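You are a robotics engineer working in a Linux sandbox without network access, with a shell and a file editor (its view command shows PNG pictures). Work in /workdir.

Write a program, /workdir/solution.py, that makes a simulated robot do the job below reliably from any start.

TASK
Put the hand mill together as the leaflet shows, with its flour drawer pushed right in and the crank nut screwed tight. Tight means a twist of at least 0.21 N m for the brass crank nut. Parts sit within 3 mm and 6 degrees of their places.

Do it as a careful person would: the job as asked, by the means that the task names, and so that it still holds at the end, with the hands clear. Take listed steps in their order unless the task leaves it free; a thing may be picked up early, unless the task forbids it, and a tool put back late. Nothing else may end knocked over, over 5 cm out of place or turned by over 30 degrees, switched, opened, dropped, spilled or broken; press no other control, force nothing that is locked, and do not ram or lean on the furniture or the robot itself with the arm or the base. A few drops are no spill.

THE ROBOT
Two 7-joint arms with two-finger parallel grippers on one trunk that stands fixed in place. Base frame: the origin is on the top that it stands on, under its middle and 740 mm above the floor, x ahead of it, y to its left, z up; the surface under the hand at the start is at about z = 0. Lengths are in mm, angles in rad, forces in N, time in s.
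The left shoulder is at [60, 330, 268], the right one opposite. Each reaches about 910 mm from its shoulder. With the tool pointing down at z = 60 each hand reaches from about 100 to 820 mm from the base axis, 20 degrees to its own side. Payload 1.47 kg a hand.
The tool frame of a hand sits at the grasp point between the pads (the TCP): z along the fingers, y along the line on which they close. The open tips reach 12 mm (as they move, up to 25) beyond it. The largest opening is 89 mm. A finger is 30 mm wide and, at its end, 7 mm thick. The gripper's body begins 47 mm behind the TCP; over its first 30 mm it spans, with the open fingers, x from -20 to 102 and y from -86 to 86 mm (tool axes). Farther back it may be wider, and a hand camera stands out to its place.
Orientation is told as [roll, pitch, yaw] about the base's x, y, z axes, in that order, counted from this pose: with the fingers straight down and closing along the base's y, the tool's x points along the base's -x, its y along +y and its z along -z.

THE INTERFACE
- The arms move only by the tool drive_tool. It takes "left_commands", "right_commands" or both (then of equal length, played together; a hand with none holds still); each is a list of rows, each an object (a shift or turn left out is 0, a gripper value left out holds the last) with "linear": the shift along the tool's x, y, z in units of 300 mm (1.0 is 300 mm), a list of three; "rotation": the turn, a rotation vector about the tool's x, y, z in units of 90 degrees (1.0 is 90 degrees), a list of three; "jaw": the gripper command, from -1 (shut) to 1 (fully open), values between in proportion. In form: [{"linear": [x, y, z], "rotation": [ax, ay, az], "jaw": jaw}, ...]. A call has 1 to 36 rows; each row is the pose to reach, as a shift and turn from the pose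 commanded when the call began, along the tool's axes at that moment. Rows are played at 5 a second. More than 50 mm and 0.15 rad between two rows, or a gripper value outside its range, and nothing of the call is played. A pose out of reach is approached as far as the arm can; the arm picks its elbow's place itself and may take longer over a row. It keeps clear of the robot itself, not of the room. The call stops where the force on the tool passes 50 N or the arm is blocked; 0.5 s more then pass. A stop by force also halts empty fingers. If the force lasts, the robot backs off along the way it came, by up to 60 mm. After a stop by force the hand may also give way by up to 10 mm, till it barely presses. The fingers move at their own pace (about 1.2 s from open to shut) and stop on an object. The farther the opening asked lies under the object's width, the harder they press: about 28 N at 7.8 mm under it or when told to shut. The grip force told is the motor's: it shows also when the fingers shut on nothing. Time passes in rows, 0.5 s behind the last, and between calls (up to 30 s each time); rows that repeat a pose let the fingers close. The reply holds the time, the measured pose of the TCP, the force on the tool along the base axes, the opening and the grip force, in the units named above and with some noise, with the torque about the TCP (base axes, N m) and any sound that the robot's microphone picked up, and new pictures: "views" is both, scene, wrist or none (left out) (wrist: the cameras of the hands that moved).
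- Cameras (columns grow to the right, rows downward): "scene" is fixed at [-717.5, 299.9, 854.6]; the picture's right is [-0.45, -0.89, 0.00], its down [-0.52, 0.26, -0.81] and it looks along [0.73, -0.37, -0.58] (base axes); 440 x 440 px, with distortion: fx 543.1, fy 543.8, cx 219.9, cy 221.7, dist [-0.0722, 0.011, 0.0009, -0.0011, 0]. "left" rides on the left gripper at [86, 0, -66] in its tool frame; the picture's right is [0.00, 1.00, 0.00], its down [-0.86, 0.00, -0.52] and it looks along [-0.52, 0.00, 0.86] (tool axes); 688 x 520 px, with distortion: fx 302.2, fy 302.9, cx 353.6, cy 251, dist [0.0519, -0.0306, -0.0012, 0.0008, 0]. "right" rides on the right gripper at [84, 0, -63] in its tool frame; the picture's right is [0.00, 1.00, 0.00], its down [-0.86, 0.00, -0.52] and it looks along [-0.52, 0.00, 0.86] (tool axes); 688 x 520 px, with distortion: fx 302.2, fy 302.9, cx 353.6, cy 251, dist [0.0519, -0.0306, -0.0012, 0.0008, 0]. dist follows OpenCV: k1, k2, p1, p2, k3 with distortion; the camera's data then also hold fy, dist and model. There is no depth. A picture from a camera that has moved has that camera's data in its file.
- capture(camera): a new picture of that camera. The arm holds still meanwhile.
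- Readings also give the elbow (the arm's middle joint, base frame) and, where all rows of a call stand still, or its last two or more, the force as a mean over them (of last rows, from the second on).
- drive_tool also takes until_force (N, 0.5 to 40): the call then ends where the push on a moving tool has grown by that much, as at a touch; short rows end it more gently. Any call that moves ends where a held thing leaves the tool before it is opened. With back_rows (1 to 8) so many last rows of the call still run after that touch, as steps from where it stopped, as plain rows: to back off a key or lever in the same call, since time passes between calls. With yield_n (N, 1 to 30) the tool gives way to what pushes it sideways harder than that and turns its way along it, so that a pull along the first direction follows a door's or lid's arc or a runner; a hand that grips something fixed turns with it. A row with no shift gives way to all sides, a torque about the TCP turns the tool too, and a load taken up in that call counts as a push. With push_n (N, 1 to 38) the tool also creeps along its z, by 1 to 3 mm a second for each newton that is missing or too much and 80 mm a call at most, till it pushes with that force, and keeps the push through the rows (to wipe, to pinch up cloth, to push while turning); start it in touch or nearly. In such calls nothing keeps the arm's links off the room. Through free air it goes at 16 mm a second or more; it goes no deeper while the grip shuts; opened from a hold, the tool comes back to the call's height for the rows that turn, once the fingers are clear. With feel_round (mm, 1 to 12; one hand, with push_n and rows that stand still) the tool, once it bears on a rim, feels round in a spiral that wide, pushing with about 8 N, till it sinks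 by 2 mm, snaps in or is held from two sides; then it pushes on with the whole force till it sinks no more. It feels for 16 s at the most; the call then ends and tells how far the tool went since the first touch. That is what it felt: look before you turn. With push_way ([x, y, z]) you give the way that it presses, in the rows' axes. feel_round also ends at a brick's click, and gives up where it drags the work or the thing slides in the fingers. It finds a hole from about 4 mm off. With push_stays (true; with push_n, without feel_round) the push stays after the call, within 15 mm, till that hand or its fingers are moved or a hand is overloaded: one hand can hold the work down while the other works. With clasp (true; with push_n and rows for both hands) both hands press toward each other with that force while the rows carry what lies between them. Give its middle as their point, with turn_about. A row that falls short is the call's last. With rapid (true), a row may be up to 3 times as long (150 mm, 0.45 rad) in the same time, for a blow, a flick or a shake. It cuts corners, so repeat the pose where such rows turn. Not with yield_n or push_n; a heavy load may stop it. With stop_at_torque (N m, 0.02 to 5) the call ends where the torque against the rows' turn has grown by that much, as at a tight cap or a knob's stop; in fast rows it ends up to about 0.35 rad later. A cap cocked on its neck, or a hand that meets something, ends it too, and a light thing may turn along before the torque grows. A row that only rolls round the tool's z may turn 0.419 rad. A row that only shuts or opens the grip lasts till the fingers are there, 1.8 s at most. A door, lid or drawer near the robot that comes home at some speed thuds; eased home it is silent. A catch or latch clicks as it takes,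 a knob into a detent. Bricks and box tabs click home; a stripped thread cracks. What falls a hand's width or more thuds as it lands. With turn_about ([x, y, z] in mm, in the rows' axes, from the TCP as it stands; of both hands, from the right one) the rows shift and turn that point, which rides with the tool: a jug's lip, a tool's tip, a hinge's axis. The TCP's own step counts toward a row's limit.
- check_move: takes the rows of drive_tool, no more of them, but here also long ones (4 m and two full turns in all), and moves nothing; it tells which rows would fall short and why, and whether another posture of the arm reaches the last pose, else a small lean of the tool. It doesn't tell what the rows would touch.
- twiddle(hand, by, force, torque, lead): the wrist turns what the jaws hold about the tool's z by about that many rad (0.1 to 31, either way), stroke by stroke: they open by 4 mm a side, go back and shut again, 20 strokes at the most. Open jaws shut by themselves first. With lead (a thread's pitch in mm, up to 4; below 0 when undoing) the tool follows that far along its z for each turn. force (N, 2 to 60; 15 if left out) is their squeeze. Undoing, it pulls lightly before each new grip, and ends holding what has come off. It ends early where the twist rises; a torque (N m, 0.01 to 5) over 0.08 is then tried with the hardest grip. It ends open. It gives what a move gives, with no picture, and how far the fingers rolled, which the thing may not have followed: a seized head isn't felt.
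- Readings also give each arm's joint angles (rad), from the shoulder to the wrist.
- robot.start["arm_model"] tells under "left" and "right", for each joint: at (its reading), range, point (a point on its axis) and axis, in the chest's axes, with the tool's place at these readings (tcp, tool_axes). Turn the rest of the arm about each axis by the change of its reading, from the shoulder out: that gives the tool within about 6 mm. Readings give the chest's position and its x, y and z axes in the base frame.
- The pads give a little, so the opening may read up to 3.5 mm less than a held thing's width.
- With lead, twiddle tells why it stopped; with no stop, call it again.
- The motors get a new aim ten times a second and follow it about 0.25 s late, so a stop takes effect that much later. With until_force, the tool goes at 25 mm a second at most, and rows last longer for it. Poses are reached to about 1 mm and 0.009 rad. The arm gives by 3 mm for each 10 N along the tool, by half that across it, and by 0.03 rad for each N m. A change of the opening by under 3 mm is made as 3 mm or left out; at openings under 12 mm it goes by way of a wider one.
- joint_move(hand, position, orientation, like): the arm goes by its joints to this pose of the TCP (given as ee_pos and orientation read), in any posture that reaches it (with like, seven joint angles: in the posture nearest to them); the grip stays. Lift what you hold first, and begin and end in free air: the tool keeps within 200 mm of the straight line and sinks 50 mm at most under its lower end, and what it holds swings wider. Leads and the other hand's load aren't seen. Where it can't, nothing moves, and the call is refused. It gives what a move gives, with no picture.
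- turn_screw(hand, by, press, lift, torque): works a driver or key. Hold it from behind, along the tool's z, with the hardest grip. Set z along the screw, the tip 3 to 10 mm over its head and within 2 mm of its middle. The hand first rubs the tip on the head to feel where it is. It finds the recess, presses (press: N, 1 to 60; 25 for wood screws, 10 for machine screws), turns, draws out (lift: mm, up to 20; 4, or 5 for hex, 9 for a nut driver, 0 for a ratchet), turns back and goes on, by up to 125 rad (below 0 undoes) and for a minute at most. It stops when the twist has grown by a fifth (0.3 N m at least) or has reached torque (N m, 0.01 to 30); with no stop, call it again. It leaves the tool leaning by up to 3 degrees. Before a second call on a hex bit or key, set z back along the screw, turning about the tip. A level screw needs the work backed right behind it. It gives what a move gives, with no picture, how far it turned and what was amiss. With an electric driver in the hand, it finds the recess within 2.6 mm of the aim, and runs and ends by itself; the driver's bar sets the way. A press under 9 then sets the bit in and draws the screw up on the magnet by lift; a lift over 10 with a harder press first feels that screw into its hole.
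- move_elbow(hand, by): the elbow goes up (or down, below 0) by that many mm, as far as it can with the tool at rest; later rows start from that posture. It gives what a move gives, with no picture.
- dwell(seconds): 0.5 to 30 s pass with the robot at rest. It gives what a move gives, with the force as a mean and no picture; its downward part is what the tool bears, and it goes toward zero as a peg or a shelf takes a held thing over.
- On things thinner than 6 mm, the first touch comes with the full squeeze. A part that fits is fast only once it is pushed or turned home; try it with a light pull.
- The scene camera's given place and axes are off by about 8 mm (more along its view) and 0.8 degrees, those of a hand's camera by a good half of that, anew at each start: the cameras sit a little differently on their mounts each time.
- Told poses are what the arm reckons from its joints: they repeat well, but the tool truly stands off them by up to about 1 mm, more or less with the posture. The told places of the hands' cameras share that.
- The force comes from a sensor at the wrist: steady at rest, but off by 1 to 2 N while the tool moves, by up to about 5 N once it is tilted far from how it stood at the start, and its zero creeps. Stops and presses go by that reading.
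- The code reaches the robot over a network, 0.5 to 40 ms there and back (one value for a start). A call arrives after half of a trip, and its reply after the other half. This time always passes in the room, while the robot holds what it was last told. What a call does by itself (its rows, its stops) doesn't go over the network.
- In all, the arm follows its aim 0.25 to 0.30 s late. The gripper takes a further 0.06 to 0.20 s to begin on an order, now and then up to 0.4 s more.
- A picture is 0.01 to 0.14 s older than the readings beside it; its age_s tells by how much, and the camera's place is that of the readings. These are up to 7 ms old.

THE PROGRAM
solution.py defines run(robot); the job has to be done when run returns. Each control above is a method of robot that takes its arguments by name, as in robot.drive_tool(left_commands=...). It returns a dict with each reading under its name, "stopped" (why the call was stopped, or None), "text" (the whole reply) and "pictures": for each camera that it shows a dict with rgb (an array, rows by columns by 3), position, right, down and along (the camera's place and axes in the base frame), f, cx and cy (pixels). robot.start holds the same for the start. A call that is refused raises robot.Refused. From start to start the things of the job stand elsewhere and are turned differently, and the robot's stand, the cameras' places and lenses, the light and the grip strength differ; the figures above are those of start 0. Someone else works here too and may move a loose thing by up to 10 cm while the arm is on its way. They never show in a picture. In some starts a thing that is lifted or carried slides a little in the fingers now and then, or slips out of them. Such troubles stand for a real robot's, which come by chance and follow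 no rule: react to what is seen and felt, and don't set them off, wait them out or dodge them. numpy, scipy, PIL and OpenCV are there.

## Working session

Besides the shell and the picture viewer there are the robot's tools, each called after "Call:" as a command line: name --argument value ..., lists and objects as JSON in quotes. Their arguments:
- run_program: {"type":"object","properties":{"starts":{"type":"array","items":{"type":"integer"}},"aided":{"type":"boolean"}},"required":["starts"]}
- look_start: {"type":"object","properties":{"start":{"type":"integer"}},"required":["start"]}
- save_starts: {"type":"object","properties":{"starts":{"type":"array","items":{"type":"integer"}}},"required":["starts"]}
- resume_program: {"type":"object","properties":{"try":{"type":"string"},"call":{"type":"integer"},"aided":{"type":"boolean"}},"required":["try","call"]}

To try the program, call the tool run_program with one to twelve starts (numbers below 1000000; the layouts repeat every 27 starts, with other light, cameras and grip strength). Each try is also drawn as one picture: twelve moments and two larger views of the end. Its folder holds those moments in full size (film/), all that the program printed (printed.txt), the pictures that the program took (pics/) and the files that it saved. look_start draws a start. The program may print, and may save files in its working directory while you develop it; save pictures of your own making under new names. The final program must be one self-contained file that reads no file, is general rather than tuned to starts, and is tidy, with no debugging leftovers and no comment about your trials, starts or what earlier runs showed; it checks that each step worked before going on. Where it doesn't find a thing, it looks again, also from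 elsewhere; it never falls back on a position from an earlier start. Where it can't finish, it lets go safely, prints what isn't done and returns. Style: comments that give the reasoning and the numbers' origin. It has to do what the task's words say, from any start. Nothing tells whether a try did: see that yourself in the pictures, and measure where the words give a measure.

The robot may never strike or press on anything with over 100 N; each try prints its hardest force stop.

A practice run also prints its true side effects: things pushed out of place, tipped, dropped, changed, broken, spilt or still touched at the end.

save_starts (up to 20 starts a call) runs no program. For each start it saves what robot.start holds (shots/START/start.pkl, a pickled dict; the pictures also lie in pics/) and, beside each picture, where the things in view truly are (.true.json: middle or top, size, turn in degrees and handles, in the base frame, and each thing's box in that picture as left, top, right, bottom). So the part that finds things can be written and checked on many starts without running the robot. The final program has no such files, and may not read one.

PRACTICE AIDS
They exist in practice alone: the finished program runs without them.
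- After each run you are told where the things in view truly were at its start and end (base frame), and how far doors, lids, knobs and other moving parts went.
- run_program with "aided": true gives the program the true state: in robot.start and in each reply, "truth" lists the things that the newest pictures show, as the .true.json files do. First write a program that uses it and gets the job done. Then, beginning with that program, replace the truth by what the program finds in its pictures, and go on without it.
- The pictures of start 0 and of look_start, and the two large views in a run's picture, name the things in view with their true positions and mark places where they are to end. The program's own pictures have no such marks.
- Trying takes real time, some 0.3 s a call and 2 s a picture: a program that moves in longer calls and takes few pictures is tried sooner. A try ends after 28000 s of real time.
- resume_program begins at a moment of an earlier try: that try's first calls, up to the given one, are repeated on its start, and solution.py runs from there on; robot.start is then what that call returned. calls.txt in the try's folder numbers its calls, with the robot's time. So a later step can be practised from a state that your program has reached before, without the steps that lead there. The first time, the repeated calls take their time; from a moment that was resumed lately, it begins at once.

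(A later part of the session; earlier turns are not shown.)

```bash
cd /workdir; cat dev/src/32_fit.py dev/src/34_find.py
```

```text
# ---------------------------------------------------------------------------------------------
# Measuring: fitting the things' edges to pictures
# ---------------------------------------------------------------------------------------------

def play_of(deviations, about=np.eye(4)):
    """How far a fit may move a thing: the inverse covariance of small moves in the thing's axes.

    deviations: of the shift and the rotation vector, counted at the pose about.
    """
    turn = about[:3, :3].T
    change = np.kron(np.eye(2), turn)
    change[:3, 3:] = turn @ np.cross(about[:3, 3], np.eye(3))
    return change.T @ np.diag(np.array(deviations, float) ** -2) @ change


STANDING = [50, 50, 0.8, 0.002, 0.002, 0.05]  # in z, the told poses are true to about 1 mm
RIGID = play_of([0.2, 0.2, 0.2, 0.002, 0.002, 0.002])
NO_TURN = np.diag([0, 0, 0, 0, 0, 1e8])  # a round thing's turn cannot be seen
MOUNT = play_of([5, 5, 10, 0.01, 0.01, 0.01])  # the task's figures for the hands' cameras


class Sighting:
    """One thing in one picture: which of its edges should show, and where they do."""

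    def __init__(self, view, thing, others=()):
        """others: further solids that may stand in the line of sight."""
        self.view, self.thing = view, thing
        pose, eye = self.pose, view.pose[:3, 3]
        points = carried(pose, thing.edges[:, :3])
        to_eye = (eye - points) / np.linalg.norm(eye - points, axis=1, keepdims=True)
        facing = (thing.edges[:, 3:6] @ pose[:3, :3].T * to_eye).sum(1)
        side = thing.edges[:, 9]
        use = (side == ANY) | (side * facing > 0.03)
        use &= view.shows(points, view.project(points))
        if use.any():
            use[use] = ~Solids(placed(pose, thing.solids) + list(others)).hide(points[use], eye)
        self.edges = thing.edges[use]

    @property
    def pose(self):
        return self.view.tool @ self.thing.in_hand if self.thing.held else self.thing.pose

    def expected(self, pose):
        """The marks' pixels, and unit vectors across the edges there, for one pose or many."""
        places, out, along = np.split(self.edges[:, :9], 3, axis=1)
        pixels, ahead, outside = (self.view.project(carried(pose, points))
                                  for points in (places, places + 0.2 * along, places + 0.2 * out))
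        across = (ahead - pixels)[..., ::-1] * [1, -1]
        across *= np.sign((across * (outside - pixels)).sum(-1, keepdims=True))
        return pixels, across / np.maximum(np.linalg.norm(across, axis=-1, keepdims=True), 1e-9)

    def contrast(self, pixels, across, offsets):
        """The change of colour per pixel across the edges, at offsets from the marks."""
        across = across[..., None, :]
        places = pixels[..., None, :] + offsets[:, None] * across
        slope = self.view.sample(self.view.smooth, places + 0.5 * across, cv2.BORDER_REPLICATE)
        slope -= self.view.sample(self.view.smooth, places - 0.5 * across, cv2.BORDER_REPLICATE)
        right_way = self.edges[:, 10, None] * slope.sum(-1) >= 0
        return np.sqrt((slope ** 2).mean(-1)) * right_way

    def strength(self, poses):
        """For each pose, how many marks the picture would clearly show."""
        contrast = self.contrast(*self.expected(poses), np.array([-1.0, 0.0, 1.0]))
        return np.tanh(contrast.max(-1) / 14).sum(-1)

    def find(self, reach):
        """Looks for each mark up to reach pixels to either side of where it should be."""
        pixels, self.across = self.expected(self.pose)
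        offsets = np.arange(-reach - 0.5, reach + 0.6, 0.5)
        contrast = self.contrast(pixels, self.across, offsets)
        left, middle, right = contrast[:, :-2], contrast[:, 1:-1], contrast[:, 2:]
        peaks = middle * ((middle > left) & (middle >= right))
        best = np.arange(len(peaks)), (peaks * np.exp(-(offsets[1:-1] / reach) ** 2)).argmax(1)
        between_samples = 0.25 * (left - right)[best] / np.minimum((left + right - 2 * middle)[best], -1e-6)
        self.found = pixels + (offsets[1:-1][best[1]] + between_samples.clip(-0.25, 0.25))[:, None] * self.across
        # The grain alone makes slopes of about 1.5 levels a pixel.
        self.weight = np.clip((peaks[best] - 2) / 6, 0, 1)

    def misses(self):
        """In pixels, and their slopes for small moves of the thing and of the camera."""
        to_camera = inverse(self.view.pose) @ self.pose
        own = self.edges[:, :3]
        local = carried(to_camera, own)
        pixels = self.view.pixels_of(local + np.r_[np.zeros((1, 3)), 0.01 * np.eye(3)][:, None])
        misses = ((pixels - self.found) * self.across).sum(-1)
        slope = (misses[1:] - misses[0]).T / 0.01
        own_slope = slope @ to_camera[:3, :3]
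        return misses[0], np.c_[own_slope, np.cross(own, own_slope), -slope, -np.cross(local, slope)]

    def agreeing(self):
        """How many marks lie where the pose puts them."""
        return ((np.abs(self.misses()[0]) < 1) & (self.weight > 0.1)).sum()


def fit(sightings, play, reaches=(5, 3, 2), calibrate=False):
    """Moves the things (and, to calibrate, the cameras) till their edges match the pictures, and
    tells the share of the marks that then agree.

    play: for each thing, how far it may move. Gauss-Newton steps, in which marks that lie far off
    count less and less as the reach of the search shrinks.
    """
    sightings = [sighting for sighting in sightings if len(sighting.edges)]
    if not sightings:
        return 0.0
    things = list(dict.fromkeys(sighting.thing for sighting in sightings))
    mounts = {id(sighting.view.mount): sighting.view.mount for sighting in sightings}
    columns_of = dict(zip(things + list(mounts), np.arange(6 * len(things) + 6 * len(mounts)).reshape(-1, 6)))
    stiffness = block_diag(*[play[thing] + NO_TURN * (thing.symmetry == 0) for thing in things],
                           *[MOUNT if calibrate else 1e8 * RIGID] * len(mounts))
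    moved = np.r_[np.zeros(6 * len(things)), np.concatenate(list(mounts.values())) * calibrate]
    for reach in reaches:
        for sighting in sightings:
            sighting.find(reach)
        for scale in (reach / 2, reach / 3, reach / 4):
            normal, pull = stiffness.copy(), stiffness @ moved
            for sighting in sightings:
                misses, slopes = sighting.misses()
                # Neighbouring marks share their errors, so one counts as if it were 1 px off.
                weight = sighting.weight / (1 + (misses / scale) ** 2) ** 2
                columns = np.r_[columns_of[sighting.thing], columns_of[id(sighting.view.mount)]]
                normal[np.ix_(columns, columns)] += slopes.T * weight @ slopes
                pull[columns] += slopes.T * weight @ misses
            step = -np.linalg.solve(normal, pull)
            moved += step
            for key, mount in mounts.items():
                mount += step[columns_of[key]] * calibrate
            for thing in things:
                thing.move(small_move(step[columns_of[thing]]))
    return (sum(sighting.agreeing() for sighting in sightings)
            / sum(len(sighting.edges) for sighting in sightings))


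# ---------------------------------------------------------------------------------------------
# Finding: where the pictures show a thing's colours
# ---------------------------------------------------------------------------------------------

def spread_out(items, count):
    return items[np.random.default_rng(0).permutation(len(items))[:count]]


class Chart:
    """A piece of the table, in layers: how well the pictures agree on a material at each place."""

    def __init__(self, views, low, high, cell):
        self.views, self.cell = views, cell
        self.xs, self.ys = (np.arange(a, b, cell) for a, b in zip(low, high))
        self.traces, self.layers = {}, {}

    def trace(self, z):
        """For each picture, the pixels of a layer and their weight: near, steep views count most."""
        if z not in self.traces:
            points, self.traces[z] = grid_points(self.xs, self.ys, z), []
            for view in self.views:
                pixels, to_eye = view.project(points), view.pose[:3, 3] - points
                weight = view.shows(points, pixels) * (400 * to_eye[..., 2] / (to_eye ** 2).sum(-1)).clip(0, 2) ** 2
                self.traces[z].append((np.float32(pixels), np.float32(weight)))
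        return self.traces[z]

    def layer(self, material, z):
        z = 1.5 * self.cell * round(z / (1.5 * self.cell))
        if (material, z) not in self.layers:
            pixels, weights = zip(*self.trace(z))
            shown = np.array([view.sample(view.likeness(material), own) for view, own in zip(self.views, pixels)])
            # A place through which one picture sees the table is empty; the others may be blocked.
            self.layers[material, z] = ((shown * (np.array(weights) > 0.03)).max(0) if material == TABLE
                                        else (shown * weights).sum(0) / (0.05 + sum(weights)))
        return self.layers[material, z]

    @staticmethod
    def mean_at(layers, cells):
        """For each place, the mean of the layers at so many cells from it."""
        total = np.zeros_like(layers[0])
        rows, columns = total.shape
        for layer, (i, j) in zip(layers, cells):
            total[max(-i, 0):max(rows - i, 0), max(-j, 0):max(columns - j, 0)] += \
                layer[max(i, 0):max(rows + i, 0), max(j, 0):max(columns + j, 0)]
        return total / len(layers)

    def match(self, points, materials):
        """For each place, from 0 to 1: are the grains' top faces there, with bare table round them?"""
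        order = np.argsort(-points[:, 2])
        cells, top = np.unique(np.round(points[order, :2] / self.cell).astype(int), axis=0, return_index=True)
        heights, materials = points[order[top], 2], materials[order[top]]
        score = weights = 0
        for material in np.unique(materials):
            # A small piece of another material tells which way a thing is turned, so it counts extra.
            own = np.flatnonzero(materials == material)
            some, weight = spread_out(own, 60), len(own) ** 0.7
            score += weight * self.mean_at([self.layer(material, z) for z in heights[some]], cells[some])
            weights += weight
        corner = cells.min(0) - 5
        free = np.ones(cells.max(0) - corner + 6, np.uint8)
        free[tuple((cells - corner).T)] = 0
        filled = cv2.fillConvexPoly(np.ones_like(free), cv2.convexHull((cells - corner)[:, ::-1]), 0)
        gap = cv2.distanceTransform(free, cv2.DIST_L2, 3)
        halo = spread_out(np.argwhere((gap > 1.5) & (gap < 3.5) & (filled > 0)) + corner, 50)
        bare = self.mean_at([self.layer(TABLE, 0)] * len(halo), halo)
        some = spread_out(points, 80)
        empty = self.mean_at([self.layer(TABLE, z) for z in some[:, 2]], np.round(some[:, :2] / self.cell).astype(int))
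        return (0.1 + score / weights) * (0.2 + bare) * (1 - empty) ** 3

    def guesses(self, thing, yaws, allowed, count):
        """(score, level frame) for where the thing may rest on the table, turned by one of the yaws.
        allowed: a test of places for its middle."""
        points, materials = thing.grains(0.6 * self.cell)
        points = carried(inverse(thing.level), points)
        middle = (points.min(0) + points.max(0)) / 2
        frames = [upright(yaw=yaw) @ upright(*-middle[:2]) for yaw in yaws]
        scores = np.array([self.match(carried(frame, points), materials) for frame in frames])
        places = grid_points(self.xs, self.ys, 0)
        scores *= allowed(places)
        found = []
        for _ in range(count):
            turn, i, j = np.unravel_index(scores.argmax(), scores.shape)
            found.append((scores[turn, i, j], pose_of(places[i, j]) @ frames[turn]))
            # The next guess has to lie elsewhere, or be turned another way.
            alike = np.abs(wrap(yaws - yaws[turn])) < 0.6
            near = np.linalg.norm(places - places[i, j], axis=-1) < 6 * self.cell
            scores[alike[:, None, None] & near] = 0
        return found
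```

```bash
cd /workdir; cat dev/src/40_move.py
```

```text
# ---------------------------------------------------------------------------------------------
# Keeping clear, and moving
# ---------------------------------------------------------------------------------------------
OPEN = 88.8  # the largest opening
TRAVEL_SLACK = 15.0  # kept on top of all margins while an arm goes by its joints
CARRY_LEG = 90.0  # a move by the joints takes a second or so: a load then goes at 0.1 m/s
SWEEP = np.array([450, 450, 300, 350, 150, 200, 60.0])  # roughly, mm of arm moved per rad


def outline_points(solids):
    """Points round the foot and the top of solids: enough to tell whether they would touch."""
    points = []
    for pose, (a, b, half_height, radius) in solids:
        if radius:
            angles = np.linspace(0, 2 * np.pi, 10 if radius > 15 else 4, endpoint=False)
            rim = radius * np.c_[np.cos(angles), np.sin(angles)]
        else:
            rim = [(x, y) for x in np.linspace(-a, a, 2 + int(a / 12))
                   for y in np.linspace(-b, b, 2 + int(b / 12)) if abs(x) == a or abs(y) == b]
        points += [carried(pose, np.array([(x, y, z) for x, y in rim]))
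                   for z in (-half_height, half_height)]
    return np.concatenate(points)


class Clearance:
    """Tells the slack of one arm: its least distance from anything, less the margin for it.

    The margins follow the models' accuracy: fingers and things are known to a millimetre or two,
    the links' spheres to about 10 mm, the wall to about 15 mm.
    """

    def __init__(self, arm, opening, load=(), skip=(), load_skip=None, other_q=None):
        """load: solids that the hand holds, in tool axes. skip: things left out. load_skip: things
        that the load is meant to meet; given this, it may meet the table, too. other_q: postures
        of the other arm to keep clear of, instead of its present one."""
        self.arm = arm
        room = arm.room
        hand = hand_spheres(opening)
        points = outline_points(load) if load else np.zeros((0, 3))
        self.hand = np.r_[hand, np.c_[points, np.zeros(len(points))]]
        self.radius = np.r_[LINKS[:, 4], self.hand[:, 3]]
        self.grown = self.radius + np.select([self.radius > 40, self.radius > 10], [10, 3], 0.5)
        is_load = self.radius == 0
        self.on_table = np.where(is_load & (load_skip is not None), -np.inf, self.grown)
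        solids = MAST + room.unknown
        margins, names = [6.0] * len(solids), [""] * len(solids)
        for name, thing in room.things.items():
            if name not in skip and thing.pose is not None and not thing.held:
                solids += placed(thing.pose, thing.solids)
                margins += [thing.margin] * len(thing.solids)
                names += [name] * len(thing.solids)
        self.solids = Solids(solids)
        self.allowance = (self.grown[:, None] + margins).astype(np.float32)
        self.allowance[np.ix_(is_load, np.isin(names, list(load_skip or ())))] = -np.inf
        other = room.other(arm)
        centres, radii = other.spheres(other.q if other_q is None else other_q, hand_spheres(other.opening))
        self.other = centres.reshape(-1, 3)
        self.other_radius = np.resize(radii, len(self.other))
        self.walls = room.walls
        link = np.r_[LINKS[:, 0], np.full(len(self.hand), 6)]
        self.moving = np.arange(len(link)) >= 5  # the first five spheres are the fixed pedestal
        big = (self.radius > 10) | is_load | (np.arange(len(link)) % 4 == 0)
        self.own_pairs = [(np.flatnonzero(big & (link >= 4)), np.flatnonzero(link <= 1)),
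                          (np.flatnonzero(big & (link == 6)), np.flatnonzero(np.isin(link, (2, 3))))]

    def surroundings(self, centres, which):
        """The slack of the chosen spheres toward all but the arm itself."""
        slack = (self.solids.distance(centres) - self.allowance[which]).min(-1)
        slack = np.minimum(slack, centres[..., 2] - self.on_table[which])
        if len(self.walls):
            to_wall = -(centres[..., :2] @ self.walls[:, :2].T + self.walls[:, 2]).max(-1)
            slack = np.minimum(slack, to_wall - self.grown[which] - 15)
        to_other = (cdist(centres.reshape(-1, 3), self.other) - self.other_radius).min(1)
        return np.minimum(slack, to_other.reshape(slack.shape) - self.grown[which] - 8).min(-1)

    def of_hand(self, tools):
        centres = np.array([carried(tool, self.hand[:, :3]) for tool in tools])
        return self.surroundings(centres, slice(len(LINKS), None))

    def of_postures(self, q):
        centres, _ = self.arm.spheres(q, self.hand)
        slack = self.surroundings(centres[:, self.moving], self.moving)
        for far, near in self.own_pairs:
            gaps = np.linalg.norm(centres[:, far, None] - centres[:, None, near], axis=-1)
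            gaps -= self.radius[far, None] + self.radius[near] + 6
            slack = np.minimum(slack, gaps.min((1, 2)))
        return slack

    def best_posture(self, tools):
        """(cost, posture) to begin with for going straight through the poses, or None.

        In straight moves the arm changes its joints as little as it can, so each posture is
        followed by the nearest one at the next pose.
        """
        steps = [tools[0]]
        for goal in tools[1:]:
            steps += between(steps[-1], goal, 35, 0.3)
        if self.of_hand(steps).min() < 0:
            return None
        trail = []
        for tool in steps:
            options = self.arm.postures(tool)
            if not len(options):
                return None
            trail.append(options[cdist(trail[-1], options).argmin(1)] if trail else options)
        trail = np.stack(trail, 1)
        trail = trail[np.abs(np.diff(trail, axis=1)).max((1, 2), initial=0) < 0.45]
        cost = self.arm.strain(trail).max(1, initial=0)
        order = np.argsort(cost)
        for begin in range(0, len(order), 24):
            batch = order[begin:begin + 24:2]
            slack = self.of_postures(trail[batch].reshape(-1, 7)).reshape(len(batch), -1).min(1)
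            if slack.max() >= 0:
                total = np.where(slack >= 0, cost[batch] + 4 / (slack + 2).clip(2, 20), np.inf)
                return total.min(), trail[batch[total.argmin()], 0]
        return None


class Journey:
    """Finds postures between which an arm can go by its joints, from one posture to another."""

    def __init__(self, clearance, start, goal, slack):
        self.clearance, self.arm, self.slack = clearance, clearance.arm, slack
        self.ends = np.array([start, goal])
        self.end_slack = clearance.of_postures(self.ends)

    def spare(self, q):
        """The slack asked for tapers toward the ends, which may lie close to things."""
        near = cdist(q * SWEEP, self.ends * SWEEP)
        asked = np.minimum((self.end_slack - 0.5 + 0.002 * self.slack * near).min(1), self.slack)
        return self.clearance.of_postures(q) - asked

    @staticmethod
    def steps(a, b):
        return np.linspace(a, b, 3 + int(np.abs((b - a) * SWEEP).sum() / 25))

    def toll(self, a, b):
        """What a leg costs on top of its length."""
        q = self.steps(a, b)
        if self.spare(q[2::5]).min() < 0 or self.spare(q).min() < 0:
            return np.inf
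        # A load is best carried no more tilted than it is at the ends.
        tilts = np.arccos(-self.arm.frames(np.r_[self.ends, q])[1][:, 6, 2, 2].clip(-1, 1))
        return 2500 * max(0.0, tilts.max() - tilts[:2].max() - 0.25) if self.arm.load else 0.0

    def shortest(self, nodes):
        """The best route over way points, or None; a leg is tested only once a route wants it."""
        nodes = np.r_[self.ends, nodes[self.spare(nodes) >= 0]]
        length = cdist(nodes * SWEEP, nodes * SWEEP)
        cost, tested = length + length ** 2 / 3000 + 60, set()
        for _ in range(500):
            total, before = dijkstra(cost, indices=0, return_predecessors=True)
            if not np.isfinite(total[1]):
                break
            route = [1]
            while route[0]:
                route.insert(0, before[route[0]])
            legs = [leg for leg in zip(route, route[1:]) if leg not in tested]
            if not legs:
                return list(nodes[route])
            for a, b in legs:
                tested |= {(a, b), (b, a)}
                cost[a, b] = cost[b, a] = cost[a, b] + self.toll(nodes[a], nodes[b])
        return None

    def grow(self, tree, toward):
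        """Adds a branch to a tree (a list of routes), as far as it is free; tells whether it got there."""
        route = tree[cdist([toward * SWEEP], [each[-1] * SWEEP for each in tree]).argmin()]
        q = self.steps(route[-1], toward)
        free = 1
        while free < len(q) and self.spare(q[free:free + 3]).min() >= 0:
            free += 3
        if free > 1:
            tree.append(route + [q[:free][-1]])
        return free >= len(q)

    def explore(self, nodes):
        """For narrow ways: trees grow from both ends toward random postures till they meet."""
        trees, random = [[[end]] for end in self.ends], self.arm.random
        for count in range(1500):
            one, other = trees[count % 2], trees[1 - count % 2]
            middle = one[random.integers(len(one))][-1] if count % 4 < 2 else random.choice(nodes)
            size = len(one)
            self.grow(one, np.clip(middle + random.normal(0, 0.25, 7), self.arm.low + 0.1, self.arm.high - 0.1))
            if len(one) > size and self.grow(other, one[-1][-1]):
                route = trees[0][-1] + trees[1][-1][-2::-1]
                return self.shortest(np.array(route[1:-1])) or route
        return None

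    def route(self):
        if self.toll(*self.ends) == 0:
            return list(self.ends)
        nodes = self.arm.way_points(*self.ends)
        return self.shortest(nodes) or (self.explore(nodes) if self.slack < TRAVEL_SLACK else None)


def between(start, goal, step, turn):
    """Evenly spaced poses on the straight way from start to goal, without start."""
    six = six_of(inverse(start) @ goal)
    count = int(max(np.linalg.norm(six[:3]) / step, np.linalg.norm(six[3:]) / turn)) + 1
    return [start @ small_move(six * k / count) for k in range(1, count + 1)]


class Arm(Build):
    """One arm with its hand: readings and moves."""

    def __init__(self, name, robot, room):
        super().__init__(name, robot.start)
        self.robot, self.room = robot, room
        self.random = np.random.default_rng(1)
        self.load = self.hold = None  # the thing in the hand, and the grip on it
        self.read(robot.start)
        self.aim = self.tool  # the commanded pose, from which rows count
        self.home = self.q  # where it waits while the other arm works
        self.mount = np.zeros(6)
        self.camera = inverse(self.tool) @ told_pose(robot.start["pictures"][name])

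    def read(self, reply):
        turn = Rotation.from_euler("xyz", reply[self.name + "_orientation"]).as_matrix()
        self.tool = pose_of(reply[self.name + "_ee_pos"], turn) @ DOWN
        self.q = np.array(reply[self.name + "_joint angles"]) * self.signs
        self.opening = reply[self.name + "_grip_width"]
        self.force = np.array(reply[self.name + "_contact_force"])
        self.moment = np.array(reply[self.name + "_moment"])

    def call(self, control, aim, **arguments):
        """Runs a control that is meant to leave the commanded pose at aim."""
        reply = getattr(self.robot, control)(**arguments)
        self.room.last_arm = self
        for arm in self.room.arms:
            arm.read(reply)
        # Readings scatter by up to 1.5 mm about the commanded pose, so the aim is the better guess
        # of it, unless the call ended elsewhere. A touch puts the tool off it, too.
        went_there = is_near(self.tool, aim, 2, 0.02)
        if reply["stopped"] or "push_n" in arguments:
            self.aim = self.tool
        else:
            self.aim = aim if went_there or "until_force" in arguments else self.tool
        if self.load and ("held thing left" in (reply["stopped"] or "") or self.opening < self.hold.width - 6):
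            thing = self.unload()
            raise Trouble(f"the {thing.name} slipped out of the fingers", thing)
        return reply

    def unload(self):
        thing = self.load
        thing.pose = self.tool @ thing.in_hand
        thing.in_hand = self.load = None
        return thing

    def play(self, poses, opening=None, **options):
        rows = []
        for pose in poses:
            six = six_of(inverse(self.aim) @ pose)
            rows.append({"linear": (six[:3] / 300).tolist(),
                         "rotation": (six[3:] / (np.pi / 2)).tolist()})
            if opening is not None:
                rows[-1]["jaw"] = float(np.clip(2 * opening / OPEN - 1, -1, 1))
        return self.call("drive_tool", poses[-1], **{self.name + "_commands": rows}, **options)

    def straight(self, goal, step=25, **options):
        """Goes straight to a pose at step mm a row. Tells whether it got there unstopped."""
        poses = between(self.aim, goal, step, 0.12)
        for begin in range(0, len(poses), 36):
            if self.play(poses[begin:begin + 36], **options)["stopped"]:
                return False
        return True

    def go(self, goal, step=25):
        """A straight move through free air."""
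        if not self.straight(goal, step) or apart(self.tool, goal) > 12:
            raise Trouble(f"the {self.name} hand was held up on its way")

    def grip(self, opening):
        aim = self.aim
        self.play([aim], opening)
        self.aim = aim

    def view_of(self, picture):
        # A picture comes without readings, but with the place of its camera.
        tool = told_pose(picture) @ inverse(self.camera)
        return View(picture, tool, self.mount, self.room.robot_spheres())

    def look(self):
        return self.view_of(self.robot.capture(camera=self.name)["pictures"][self.name])

    def clearance(self):
        """For the arm as it is now."""
        load = placed(self.load.in_hand, self.load.solids) if self.load else ()
        return Clearance(self, self.opening, load)

    def rise(self, height):
        """Backs straight up, till nothing of hand and load is under that height or room runs out."""
        clearance = self.clearance()
        lowest = (carried(self.aim, clearance.hand[:, :3])[:, 2] - clearance.hand[:, 3]).min()
        q, by = self.q, 0
        slack = min(clearance.of_postures(q[None])[0], 0)
        while by < max(height - lowest, 30):
            options = self.postures(raised(self.aim, by + 15))
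            q = options[cdist([q], options).argmin()] if len(options) else None
            # At first the fingers may still be round a thing.
            if q is None or (by >= 60 and clearance.of_postures(q[None])[0] < slack):
                break
            by += 15
        self.straight(raised(self.aim, by), 6, until_force=15)

    def way_points(self, start, goal):
        """Postures to travel by: above both ends, and scattered over the arm's reach."""
        found = []
        for end in (start, goal):
            for height in (30, 70, 120, 180, 250):
                options = self.postures(raised(self.tool_at(end), height))
                found += list(options[np.argsort(cdist([end], options)[0])[:1]])
        while len(found) < 170:
            place = self.random.uniform([-150, -650, -100], [650, 650, 170]) + self.shoulder
            options = self.postures(upright(*place, self.random.uniform(0, 7)) @ DOWN)
            if len(options):
                # Mostly easy postures, but some like those at the ends, should these be odd.
                like = (start, goal, None, None)[len(found) % 4]
                cost = (self.strain(options * [1, 1, 1, 1, 1, 1, 0]) if like is None
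                        else cdist([like[:6]], options[:, :6])[0])
                q = options[cost.argmin()]
                share = np.linalg.norm((q - [start, goal])[:, :6] * SWEEP[:6], axis=1) + 1
                q[6] = (start[6] * share[1] + goal[6] * share[0]) / share.sum()
                q[6] = np.clip(q[6] + self.random.normal(0, 0.4), -2.8, 2.8)
                found.append(q)
        # Postures round the direct way, for where the arm has to change its build on the way.
        nearby = np.linspace(start, goal, 60) + self.random.normal(0, 0.3, (60, 7))
        return np.r_[found, nearby[self.room_to_limits(nearby).min(1) > 0.1]]

    def try_travel(self, goal):
        """Goes to a posture by the joints, round all that is known to be in the way."""
        for _ in range(3):
            routes = (Journey(self.clearance(), self.q, goal, slack).route() for slack in (TRAVEL_SLACK, 6))
            route = next(filter(None, routes), None)
            if not route:
                break
            # With the upper arm upright, two joints share one axis and may end otherwise than asked.
            if (all(self.leg(a, b) for a, b in zip(route, route[1:]))
                    or is_near(self.tool, self.tool_at(goal), 3, 0.03)):
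                return True
        return False

    def travel(self, goal):
        if not self.try_travel(goal):
            raise Trouble(f"the {self.name} arm found no free way")

    def leg(self, start, goal):
        """joint_move takes another posture where the tool would stray 200 mm from the straight
        line or sink by 50 mm, so a leg is halved till it keeps well within that."""
        q = np.linspace(start, goal, 9)
        places = self.frames(q)[0][:, 6]
        stray = np.linalg.norm(places - np.linspace(places[0], places[-1], 9), axis=1).max()
        sink = places[[0, -1], 2].min() - places[:, 2].min()
        hurried = self.load and np.linalg.norm(places[-1] - places[0]) > CARRY_LEG
        if stray > 80 or sink > 20 or np.abs(goal - start)[:6].max() > 1.2 or hurried:
            return self.leg(start, q[4]) and self.leg(q[4], goal)
        tool = self.tool_at(goal)
        angles = Rotation.from_matrix((tool @ DOWN)[:3, :3]).as_euler("xyz")
        try:
            reply = self.call("joint_move", tool, hand=self.name, position=tool[:3, 3].tolist(),
                              orientation=angles.tolist(), like=(goal * self.signs).tolist())
        except self.robot.Refused:
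            return False
        if reply["stopped"]:
            raise Trouble(f"the {self.name} arm met something on its way")
        return np.abs(self.q - goal).max() < 0.3
```

```bash
cd /workdir; cat dev/src/50_room.py dev/src/55_plan.py
```

```text
# ---------------------------------------------------------------------------------------------
# The room: what is where
# ---------------------------------------------------------------------------------------------
LOOKOUT_HEIGHT = 335.0  # the open fingers then pass 58 mm over the tallest thing, the leaflet
LOOKOUT_TURNS = np.radians([-135, -45, 45, 135])  # of the last joint: four pictures all round
LOOKOUTS = [(560, -150), (560, 150), (380, -520), (380, 520), (200, -130), (200, 130)]
FOUND = 0.5  # of a thing that is there, 0.7 to 1 of the marks agree
SURE = 0.7
# Large things first: they tell what they hide, and where nothing else can stand.
SEARCH_ORDER = ["leaflet", "base", "casing", "hopper", "holder", "cover", "drawer", "runner stone",
                "bed stone", "crank", "nut", "shaft"]


def moves(x=0, y=0, z=0, yaw=0, step=1.5, turn=0.03):
    """All moves up to so far either way, on a grid."""
    axes = [each * np.arange(-int(limit / each), int(limit / each) + 1)
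            for limit, each in zip((x, y, z, yaw), (step, step, step, turn))]
    return np.array([upright(*move) for move in product(*axes)])


def searches_for(thing, reach):
    """For a thing on the table that may be reach mm off."""
    if thing.name == "leaflet":
        return [moves(y=reach, yaw=0.13, step=2, turn=0.01), moves(x=150, step=2)]
    if thing.name.endswith("stone") and not thing.rest:
        # Its outline does not tell how its square is turned.
        return [moves(reach, reach, step=reach / 8), moves(yaw=0.8)]
    return [moves(reach, reach, yaw=0.07 * bool(thing.symmetry or thing.rest), step=reach / 8, turn=0.07)]


class Room:
    def __init__(self, robot):
        self.robot = robot
        self.things = mill_things()
        self.arms = [Arm(name, robot, self) for name in ("right", "left")]
        self.last_arm = self.arms[0]
        pictures = robot.start["pictures"]
        self.overview = [arm.view_of(pictures[arm.name]) for arm in self.arms]
        self.scene = View(pictures["scene"], None, np.zeros(6), self.robot_spheres())
        self.been = np.zeros((0, 2))
        self.update_walls()
        # Till the things are found, anything up to the leaflet's height may stand anywhere.
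        self.unknown = [block(210, 1200, -900, 900, 0, 263)]

    def other(self, arm):
        return self.arms[arm is self.arms[0]]

    def robot_spheres(self):
        mast = np.array(beads(0, (0, 0, 25), (0, 0, 85), 60, 2) + beads(0, (-5, 0, 110), (-170, 0, 750), 30, 22))
        parts = [arm.spheres(arm.q, hand_spheres(arm.opening)) for arm in self.arms]
        parts.append((mast[:, 1:4], mast[:, 4]))
        return tuple(np.concatenate(arrays) for arrays in zip(*parts))

    def update_walls(self):
        """The wall stands behind the table, so it lies outside the convex hull of all the table
        that was seen and of the places where the arms were. A line is (nx, ny, d)."""
        self.table = seen_table(self.overview + [self.scene])
        self.table_edges = ConvexHull(self.table).equations
        self.been = np.r_[self.been, self.robot_spheres()[0][:, :2]]
        lines = ConvexHull(np.r_[self.table, self.been]).equations
        self.walls = lines[lines[:, 0] > 0.3]

    def standing(self, without=()):
        return [thing for thing in self.things.values()
                if thing.pose is not None and not thing.held and thing not in without]

    def standing_solids(self, without=()):
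        return [solid for thing in self.standing(without) for solid in placed(thing.pose, thing.solids)]

    def holder_of(self, thing):
        return next((arm for arm in self.arms if arm.load is thing), None)

    def place_of(self, thing):
        return (self.holder_of(thing).tool @ thing.in_hand if thing.held else thing.pose)[:3, 3]

    # --- Measuring ---------------------------------------------------------------------------

    def sighting(self, view, thing):
        others = self.standing_solids([thing])
        for arm in self.arms:
            if arm.load and arm.load is not thing:
                others += placed((view.tool if view.mount is arm.mount else arm.tool) @ arm.load.in_hand, arm.load.solids)
        return Sighting(view, thing, others)

    def sightings(self, views, thing):
        """The thing in the four nearest pictures that show enough of it."""
        views = sorted(views, key=lambda view: np.linalg.norm(view.pose[:3, 3] - self.place_of(thing)))
        sightings = (self.sighting(view, thing) for view in views)
        return list(islice((each for each in sightings if len(each.edges) >= 8), 4))

    def measure(self, views, thing, searches=(), deviations=STANDING, about=None, least=FOUND):
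        """Fits a thing to pictures. Tells the share of its marks that agree; if too few do, it
        tells 0 and the thing stays where it was taken to be.

        searches: lists of moves; from each in turn the best is taken before a fit. These and the
        deviations that the fit may make count in the frame about, given in the thing's axes.
        """
        about = thing.level if about is None else about
        before, play = (thing.pose, thing.in_hand), {thing: play_of(deviations, about)}
        for search in searches:
            sightings, search = self.sightings(views, thing), about @ search @ inverse(about)
            if sightings:
                thing.move(search[sum(each.strength(each.pose @ search) for each in sightings).argmax()])
                fit(sightings, play, (3,))
        share = fit(self.sightings(views, thing), play, (3, 2))
        if share < least:
            thing.pose, thing.in_hand = before
        return share * (share >= least)

    def calibrate(self, rounds):
        """Fits both hands' cameras and all things to the pictures together."""
        things = [thing for thing in self.standing() if thing.name not in ("shaft", "leaflet")]
        fingers = [finger_sighting(views) for views in rounds]
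        play = {thing: play_of(STANDING) for thing in things} | {each.thing: RIGID for each in fingers}
        for reaches in ((10, 7), (5, 4), (3, 2)):
            sightings = [self.sighting(view, thing) for view in self.overview for thing in things]
            fit(sightings + fingers, play, reaches, calibrate=True)
        for thing in things:
            thing.settle()

    # --- Finding -----------------------------------------------------------------------------

    def is_free(self, places):
        """Whether places lie on the table and beside all that is known to stand there."""
        feet = [drum(60, 0, 100, *arm.shoulder[:2]) for arm in self.arms]
        low = [(pose, size) for pose, size in MAST + feet + self.standing_solids() if pose[2, 3] - size[2] < 10]
        on_table = (places[..., :2] @ self.table_edges[:, :2].T + self.table_edges[:, 2]).max(-1) < 20
        return on_table & (Solids(low).distance(places + [0, 0, 1]).min(-1) > 4)

    def chart(self, views, cell):
        return Chart(views, self.table.min(0), self.table.max(0), cell)

    def guesses(self, thing, chart):
        """(score, pose) from a thing's colours. The stones' squares are too small to tell so."""
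        looks_round = (thing.name.endswith("stone") or not thing.symmetry) and not tilt_of(thing.level)
        yaws = np.arange(1 if looks_round else 48 // (1 if thing.rest else thing.symmetry)) * np.pi / 24
        thing.pose = None
        found = chart.guesses(thing, yaws, self.is_free, 10 if thing.name == "leaflet" else 4)
        return [(score, frame @ inverse(thing.level)) for score, frame in found if score > 0.15]

    def locate(self, thing, chart, least, rests):
        """Tries the guesses from a thing's colours against its edges, and keeps the best."""
        options = [(0, None, None)]
        for thing.rest in rests:
            for score, thing.pose in self.guesses(thing, chart):
                share = self.measure(chart.views, thing, searches_for(thing, 3 * chart.cell), least=least)
                options.append((score * share, thing.pose, thing.rest))
        _, thing.pose, thing.rest = max(options, key=first)
        if thing.pose is not None:
            thing.settle()

    def locate_all(self, things, views, least, toppled):
        """Tells which of the things are still missing."""
        fine, coarse = self.chart(views, 4), self.chart(views, 12)
        for thing in sorted(things, key=lambda thing: SEARCH_ORDER.index(thing.name)):
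            rests = [None] + RESTS.get(thing.name, []) * toppled
            self.locate(thing, coarse if thing.name == "leaflet" else fine, least, rests)
        return [thing for thing in things if thing.pose is None]

    def find(self, things, views, near=(), toppled=False):
        """Locates things; till all are found, the hands look from further places."""
        before = {thing: (thing.pose, thing.rest) for thing in things}
        for thing in things:
            thing.pose = None
        things = self.locate_all(things, views, SURE, toppled)
        lookouts = sorted(LOOKOUTS, key=lambda place: cdist([place], near).min() if len(near) else 0)
        for count, place in enumerate(list(near) + lookouts):
            if all(thing.name == "leaflet" for thing in things) and count >= 2 * len(things):
                break  # The leaflet matters only as something in the way.
            arm = min(self.arms, key=lambda arm: (bool(arm.load), np.linalg.norm(arm.shoulder[:2] - place)))
            self.make_way_for(arm)
            if self.go_to_lookout(arm, place):
                views = views + self.look_round(arm)
                things = self.locate_all(things, views, SURE if count < 2 else FOUND, toppled)
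        for thing in things:
            thing.pose, thing.rest = before[thing]  # The arms still keep clear of where it was last seen.
        missing = [thing.name for thing in things if thing.name != "leaflet"]
        if missing:
            raise Trouble("cannot find the " + ", ".join(missing))

    # --- Looking round -----------------------------------------------------------------------

    def go_to_lookout(self, arm, wanted):
        """Takes the hand as near to a place high over the table as it can turn all round there."""
        clearance = arm.clearance()
        places = grid_points(np.arange(60, 700, 40.0), np.arange(-600, 601, 40.0), LOOKOUT_HEIGHT)
        places = places.reshape(-1, 3)
        for place in places[np.argsort(np.linalg.norm(places[:, :2] - wanted, axis=1))[:150]]:
            x, y, _ = place - arm.shoulder
            options = arm.postures(upright(*place, np.arctan2(y, x) + np.pi) @ DOWN)
            if len(options) and arm.strain(options).min() < 1:
                turning = np.tile(options[arm.strain(options).argmin()], (13, 1))
                turning[:, 6] = np.linspace(LOOKOUT_TURNS[0], LOOKOUT_TURNS[-1], 13)
                if clearance.of_postures(turning).min() > TRAVEL_SLACK:
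                    return arm.try_travel(turning[0 if arm.q[6] < 0 else -1])
        return False

    def look_round(self, arm):
        """Pictures from where the hand is, with the last joint turned as far round as there is room."""
        views, clearance = [], arm.clearance()
        for turn in LOOKOUT_TURNS[::1 if arm.q[6] < 0 else -1]:
            goal = np.r_[arm.q[:6], turn]
            if abs(arm.q[6] - turn) < 0.1 or (clearance.of_postures(np.linspace(arm.q, goal, 20)).min() > 5
                                              and arm.leg(arm.q, goal)):
                views.append(arm.look())
        return views or [arm.look()]

    def survey(self):
        for arm in sorted(self.arms, key=lambda arm: -arm.mirror * arm.tool[1, 3]):
            self.go_to_lookout(arm, (320, -230 * arm.mirror))
        rounds = [self.look_round(arm) for arm in self.arms]
        for views in rounds:
            calibrate_by_fingers(views)
            self.overview += views
        self.update_walls()
        for arm in self.arms:
            self.choose_home(arm)
        # The fingers tell little about a camera's tilt; the plainest things, found by colour, do.
        chart = self.chart(self.overview, 5)
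        for name in ("base", "casing", "drawer", "cover", "runner stone", "bed stone", "crank", "nut"):
            self.things[name].pose = max(self.guesses(self.things[name], chart), key=first, default=(0, None))[1]
        self.calibrate(rounds)
        shaft = self.things["shaft"]
        self.find([thing for thing in self.things.values() if thing is not shaft], self.overview)
        self.calibrate(rounds)
        shaft.pose = self.things["holder"].pose @ IN_HOLDER
        self.unknown = []

    def choose_home(self, arm):
        """The arm waits drawn in, high up and turned away from the middle of the table."""
        clearance = arm.clearance()
        for bearing in np.radians([90, 110, 70, 130, 50, 150, 30]) * -arm.mirror:
            place = arm.shoulder + rot_z(bearing) @ [290, 0, LOOKOUT_HEIGHT - arm.shoulder[2]]
            options = arm.postures(upright(*place, bearing + np.pi) @ DOWN)
            arm.home = options[arm.strain(options).argmin()]
            if clearance.of_postures(arm.home[None])[0] > TRAVEL_SLACK:
                return
        arm.home = arm.q

    def make_way_for(self, arm):
        other = self.other(arm)
        if not other.load and not is_near(other.tool, other.tool_at(other.home), 10, 0.1):
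            other.travel(other.home)


def finger_sighting(views):
    """The fingers are the one thing that stays dark in all pictures of a hand's camera."""
    view = copy.copy(views[0])
    view.smooth = np.max([each.smooth for each in views], axis=0)
    view.sight = np.full_like(view.sight, 1e4)
    return Sighting(view, open_fingers())


def calibrate_by_fingers(views):
    """A camera that sits 10 mm off sees the fingers 30 px off, so the fit begins at many places."""
    mount, results = views[0].mount, []
    for shift in product((0, -7, 7), (0, -7, 7), (0, -10, 10, -20, 20)):
        mount[:] = *shift, 0, 0, 0
        fingers = finger_sighting(views)
        share = fit([fingers], {fingers.thing: RIGID}, (25, 12, 6, 3), calibrate=True)
        results.append((share, mount.copy()))
        if share > 0.95:
            break
    mount[:] = max(results, key=first)[1]
    for view in views:
        view.draw_robot()


# ---------------------------------------------------------------------------------------------
# Choosing the hand and the grasp
# ---------------------------------------------------------------------------------------------
TURNS = 16  # how many ways round a round part the hand may take it
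EASY = 3.5  # a plan that costs less keeps both postures well off the joints' ends
FINGER_HALF_WIDTH = 15.0
SIDES, ENDS = (4, 12), (0, 8)  # turns that close the fingers along a part's x, and along its y


class Grip:
    """A way to hold a part."""

    def __init__(self, width, opening, tips, lean, at=(0, 0), turns=range(TURNS)):
        """width: what the fingers close on; opening: theirs as they come; tips: their height over
        the part's foot; lean: the most that the hand may lean; turns: in 16ths of a circle."""
        self.width, self.opening, self.tips = width, opening, tips
        self.lean, self.at, self.turns = lean, at, turns
        self.release = min(opening, width + 9)
        self.level = np.eye(4)  # the frame in which all this counts, in the part's axes

    def tool(self, turn, lean):
        """The tool's pose in the part's axes. Leaning keeps the tips' lower corner at its height."""
        tips = upright(*self.at, self.tips + FINGER_HALF_WIDTH * abs(np.sin(lean)), 2 * np.pi * turn / TURNS)
        return self.level @ tips @ DOWN @ pose_of(turn=rot_y(lean)) @ upright(z=-finger_reach(self.width))

    def leaves_clear(self, thing, lean, turn):
        """Whether the hand keeps off all of the part but what the fingers are meant to hold."""
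        spheres, solids = hand_spheres(self.width), Solids(thing.solids)
        straight, leaning = (solids.distance(carried(self.tool(turn, each), spheres[:, :3])) - spheres[:, 3:]
                             for each in (0, lean))
        finger = spheres[:, 3] < 15
        beside = straight[finger].min(0) > 2.5
        return leaning[~finger].min() > 4 and leaning[finger][:, beside].min(initial=9) > 2.5


class Rest:
    """A way in which a part may lie once it has toppled."""

    def __init__(self, pose, grips):
        self.pose, self.grips = pose, grips
        for grip in grips:
            grip.level = inverse(pose)


RESTS = {}

Plan = namedtuple("Plan", "cost arm grip grasp posture")


def equal_turns(count, level=np.eye(4)):
    return [level @ upright(yaw=2 * np.pi * k / count) @ inverse(level) for k in range(count)]


def way_down(spot):
    return [raised(spot, 45), spot]


def pick_way(thing, grasp):
    """The tool's poses from where it looks at a part down to where it holds it."""
    tool = thing.pose @ grasp
    return [raised(tool, max(110 - tool[2, 3], 60)), tool]


def joint_distance(a, b):
    return np.linalg.norm((a - b) * SWEEP) / 600


class Planner:
    def __init__(self, room):
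        self.room = room
        self.failed = []  # tool poses of grasps that came to nothing

    def clearance(self, arm, opening, **options):
        """For an arm that works while the other one waits."""
        return Clearance(arm, opening, other_q=self.room.other(arm).home, **options)

    def to_place(self, arm, thing, grip, grasp, way):
        """(cost, posture) for taking a held part along a way, or None."""
        clearance = self.clearance(arm, grip.release, load=placed(inverse(grasp), thing.solids),
                                   skip=[thing.name], load_skip=["base", "crank", "holder"][:2 + (thing.name == "shaft")])
        return clearance.best_posture([pose @ grasp for pose in way])

    def carry(self, thing, grips, way, turns, suits=None):
        """The arm and grasp that suit both a part's place and the way it is to go, or None.

        turns: those of the part that are equally good there. suits: a further test of the arm and
        its posture there. The hand leans only as far as it has to.
        """
        best = None
        for lean in np.arange(0, 1.1, 0.2):
            for arm, grip, signed in product(self.room.arms, grips, {lean, -lean}):
                if lean < grip.lean + 0.01:
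                    plans = self.with_grip(arm, thing, grip, signed, way, turns, suits)
                    best = min(plans + [best] * bool(best), default=None, key=first)
            if best and best.cost < EASY:
                break
        return best

    def with_grip(self, arm, thing, grip, lean, way, turns, suits):
        clearance = self.clearance(arm, grip.opening, skip=[thing.name])
        plans, places = [], {}
        for turn in grip.turns:
            grasp = grip.tool(turn, lean)
            pick = grip.leaves_clear(thing, lean, turn) and clearance.best_posture(pick_way(thing, grasp))
            failures = sum(is_near(thing.pose @ grasp, tool, 15, 0.5) for tool in self.failed)
            for k, turned in enumerate(turns if pick else []):
                # With an upright round part, only the hand's own turn matters.
                key = (turn, k) if thing.symmetry == 1 or thing.rest else (turn + k * TURNS // len(turns)) % TURNS
                if key not in places:
                    place = self.to_place(arm, thing, grip, grasp, [pose @ turned for pose in way])
                    places[key] = place if place and (not suits or suits(arm, place[1])) else None
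                if places[key]:
                    cost = pick[0] + places[key][0] + 0.5 * joint_distance(pick[1], places[key][1])
                    plans.append(Plan(cost + 1.5 * abs(lean) + 2 * failures, arm, grip, grasp, pick[1]))
        return plans

    def free_spots(self, thing, keep_off=()):
        """Poses at which a part could stand, with room for the fingers round it: first those that
        are near it and lie well for both arms. keep_off: points to stay 170 mm away from."""
        places = grid_points(np.arange(140, 660, 30.0), np.arange(-560, 561, 30.0), 0).reshape(-1, 3)
        radius = np.linalg.norm(outline_points(thing.solids)[:, :2], axis=1).max()
        gap = Solids(MAST + self.room.standing_solids([thing])).distance(places + [0, 0, 8]).min(1) - radius
        edges = self.room.table_edges
        free = (gap > 22) & ((places[:, :2] @ edges[:, :2].T + edges[:, 2]).max(1) < -radius - 30)
        for point in keep_off:
            free &= np.linalg.norm(places[:, :2] - point[:2], axis=1) > 170
        reach = np.array([np.linalg.norm(places[:, :2] - arm.shoulder[:2], axis=1) for arm in self.room.arms])
        free &= reach.min(0) > 200
        cost = (np.maximum(np.abs(reach - 420) - 130, 0).sum(0) + 2 * np.maximum(50 - gap, 0)
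                + 0.3 * np.linalg.norm(places - self.room.place_of(thing), axis=1))
        spots = []
        for place in places[free][np.argsort(cost[free])]:
            if all(np.linalg.norm(place - spot) > 70 for spot in spots):
                spots.append(place)
        yaws = np.arange(4) * np.pi / 2 + 0.4 if thing.symmetry == 1 else [0.0]
        return [upright(*spot, yaw) for spot in spots[:8] for yaw in yaws]

    def crank_stop(self, helper, axis, other_q):
        """(cost, posture, way, bearing) for a hand to lay its shut fingers into the path of the crank's
        knob, or None. It comes from the side, under the other hand, which turns above the nut."""
        clearance = Clearance(helper, 0, skip=["crank", "nut"], other_q=other_q)
        x, y = helper.shoulder[:2] - axis[:2, 3]
        best = None
        for bearing in np.arctan2(y, x) + np.radians([0, 30, -30, 60, -60, 90, -90]):
            for dip in (0.0, 0.3):
                for roll in (np.pi, np.pi / 2, -np.pi / 2, 0):
                    # The knob passes from 59 to 81 mm out and up to 46 mm over the crank's foot,
                    # the counterweight up to 13 mm.
                    tips = axis @ upright(yaw=bearing) @ pose_of((56, 0, 33), rot_y(-np.pi / 2 - dip) @ rot_z(roll))
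                    way = [tips @ upright(z=-finger_reach(0) - back) for back in (60, 0)]
                    plan = clearance.best_posture(way)
                    if plan and (best is None or plan[0] < best[0]):
                        best = (*plan, way, bearing)
            if best and best[0] < EASY / 2:
                break
        return best
```

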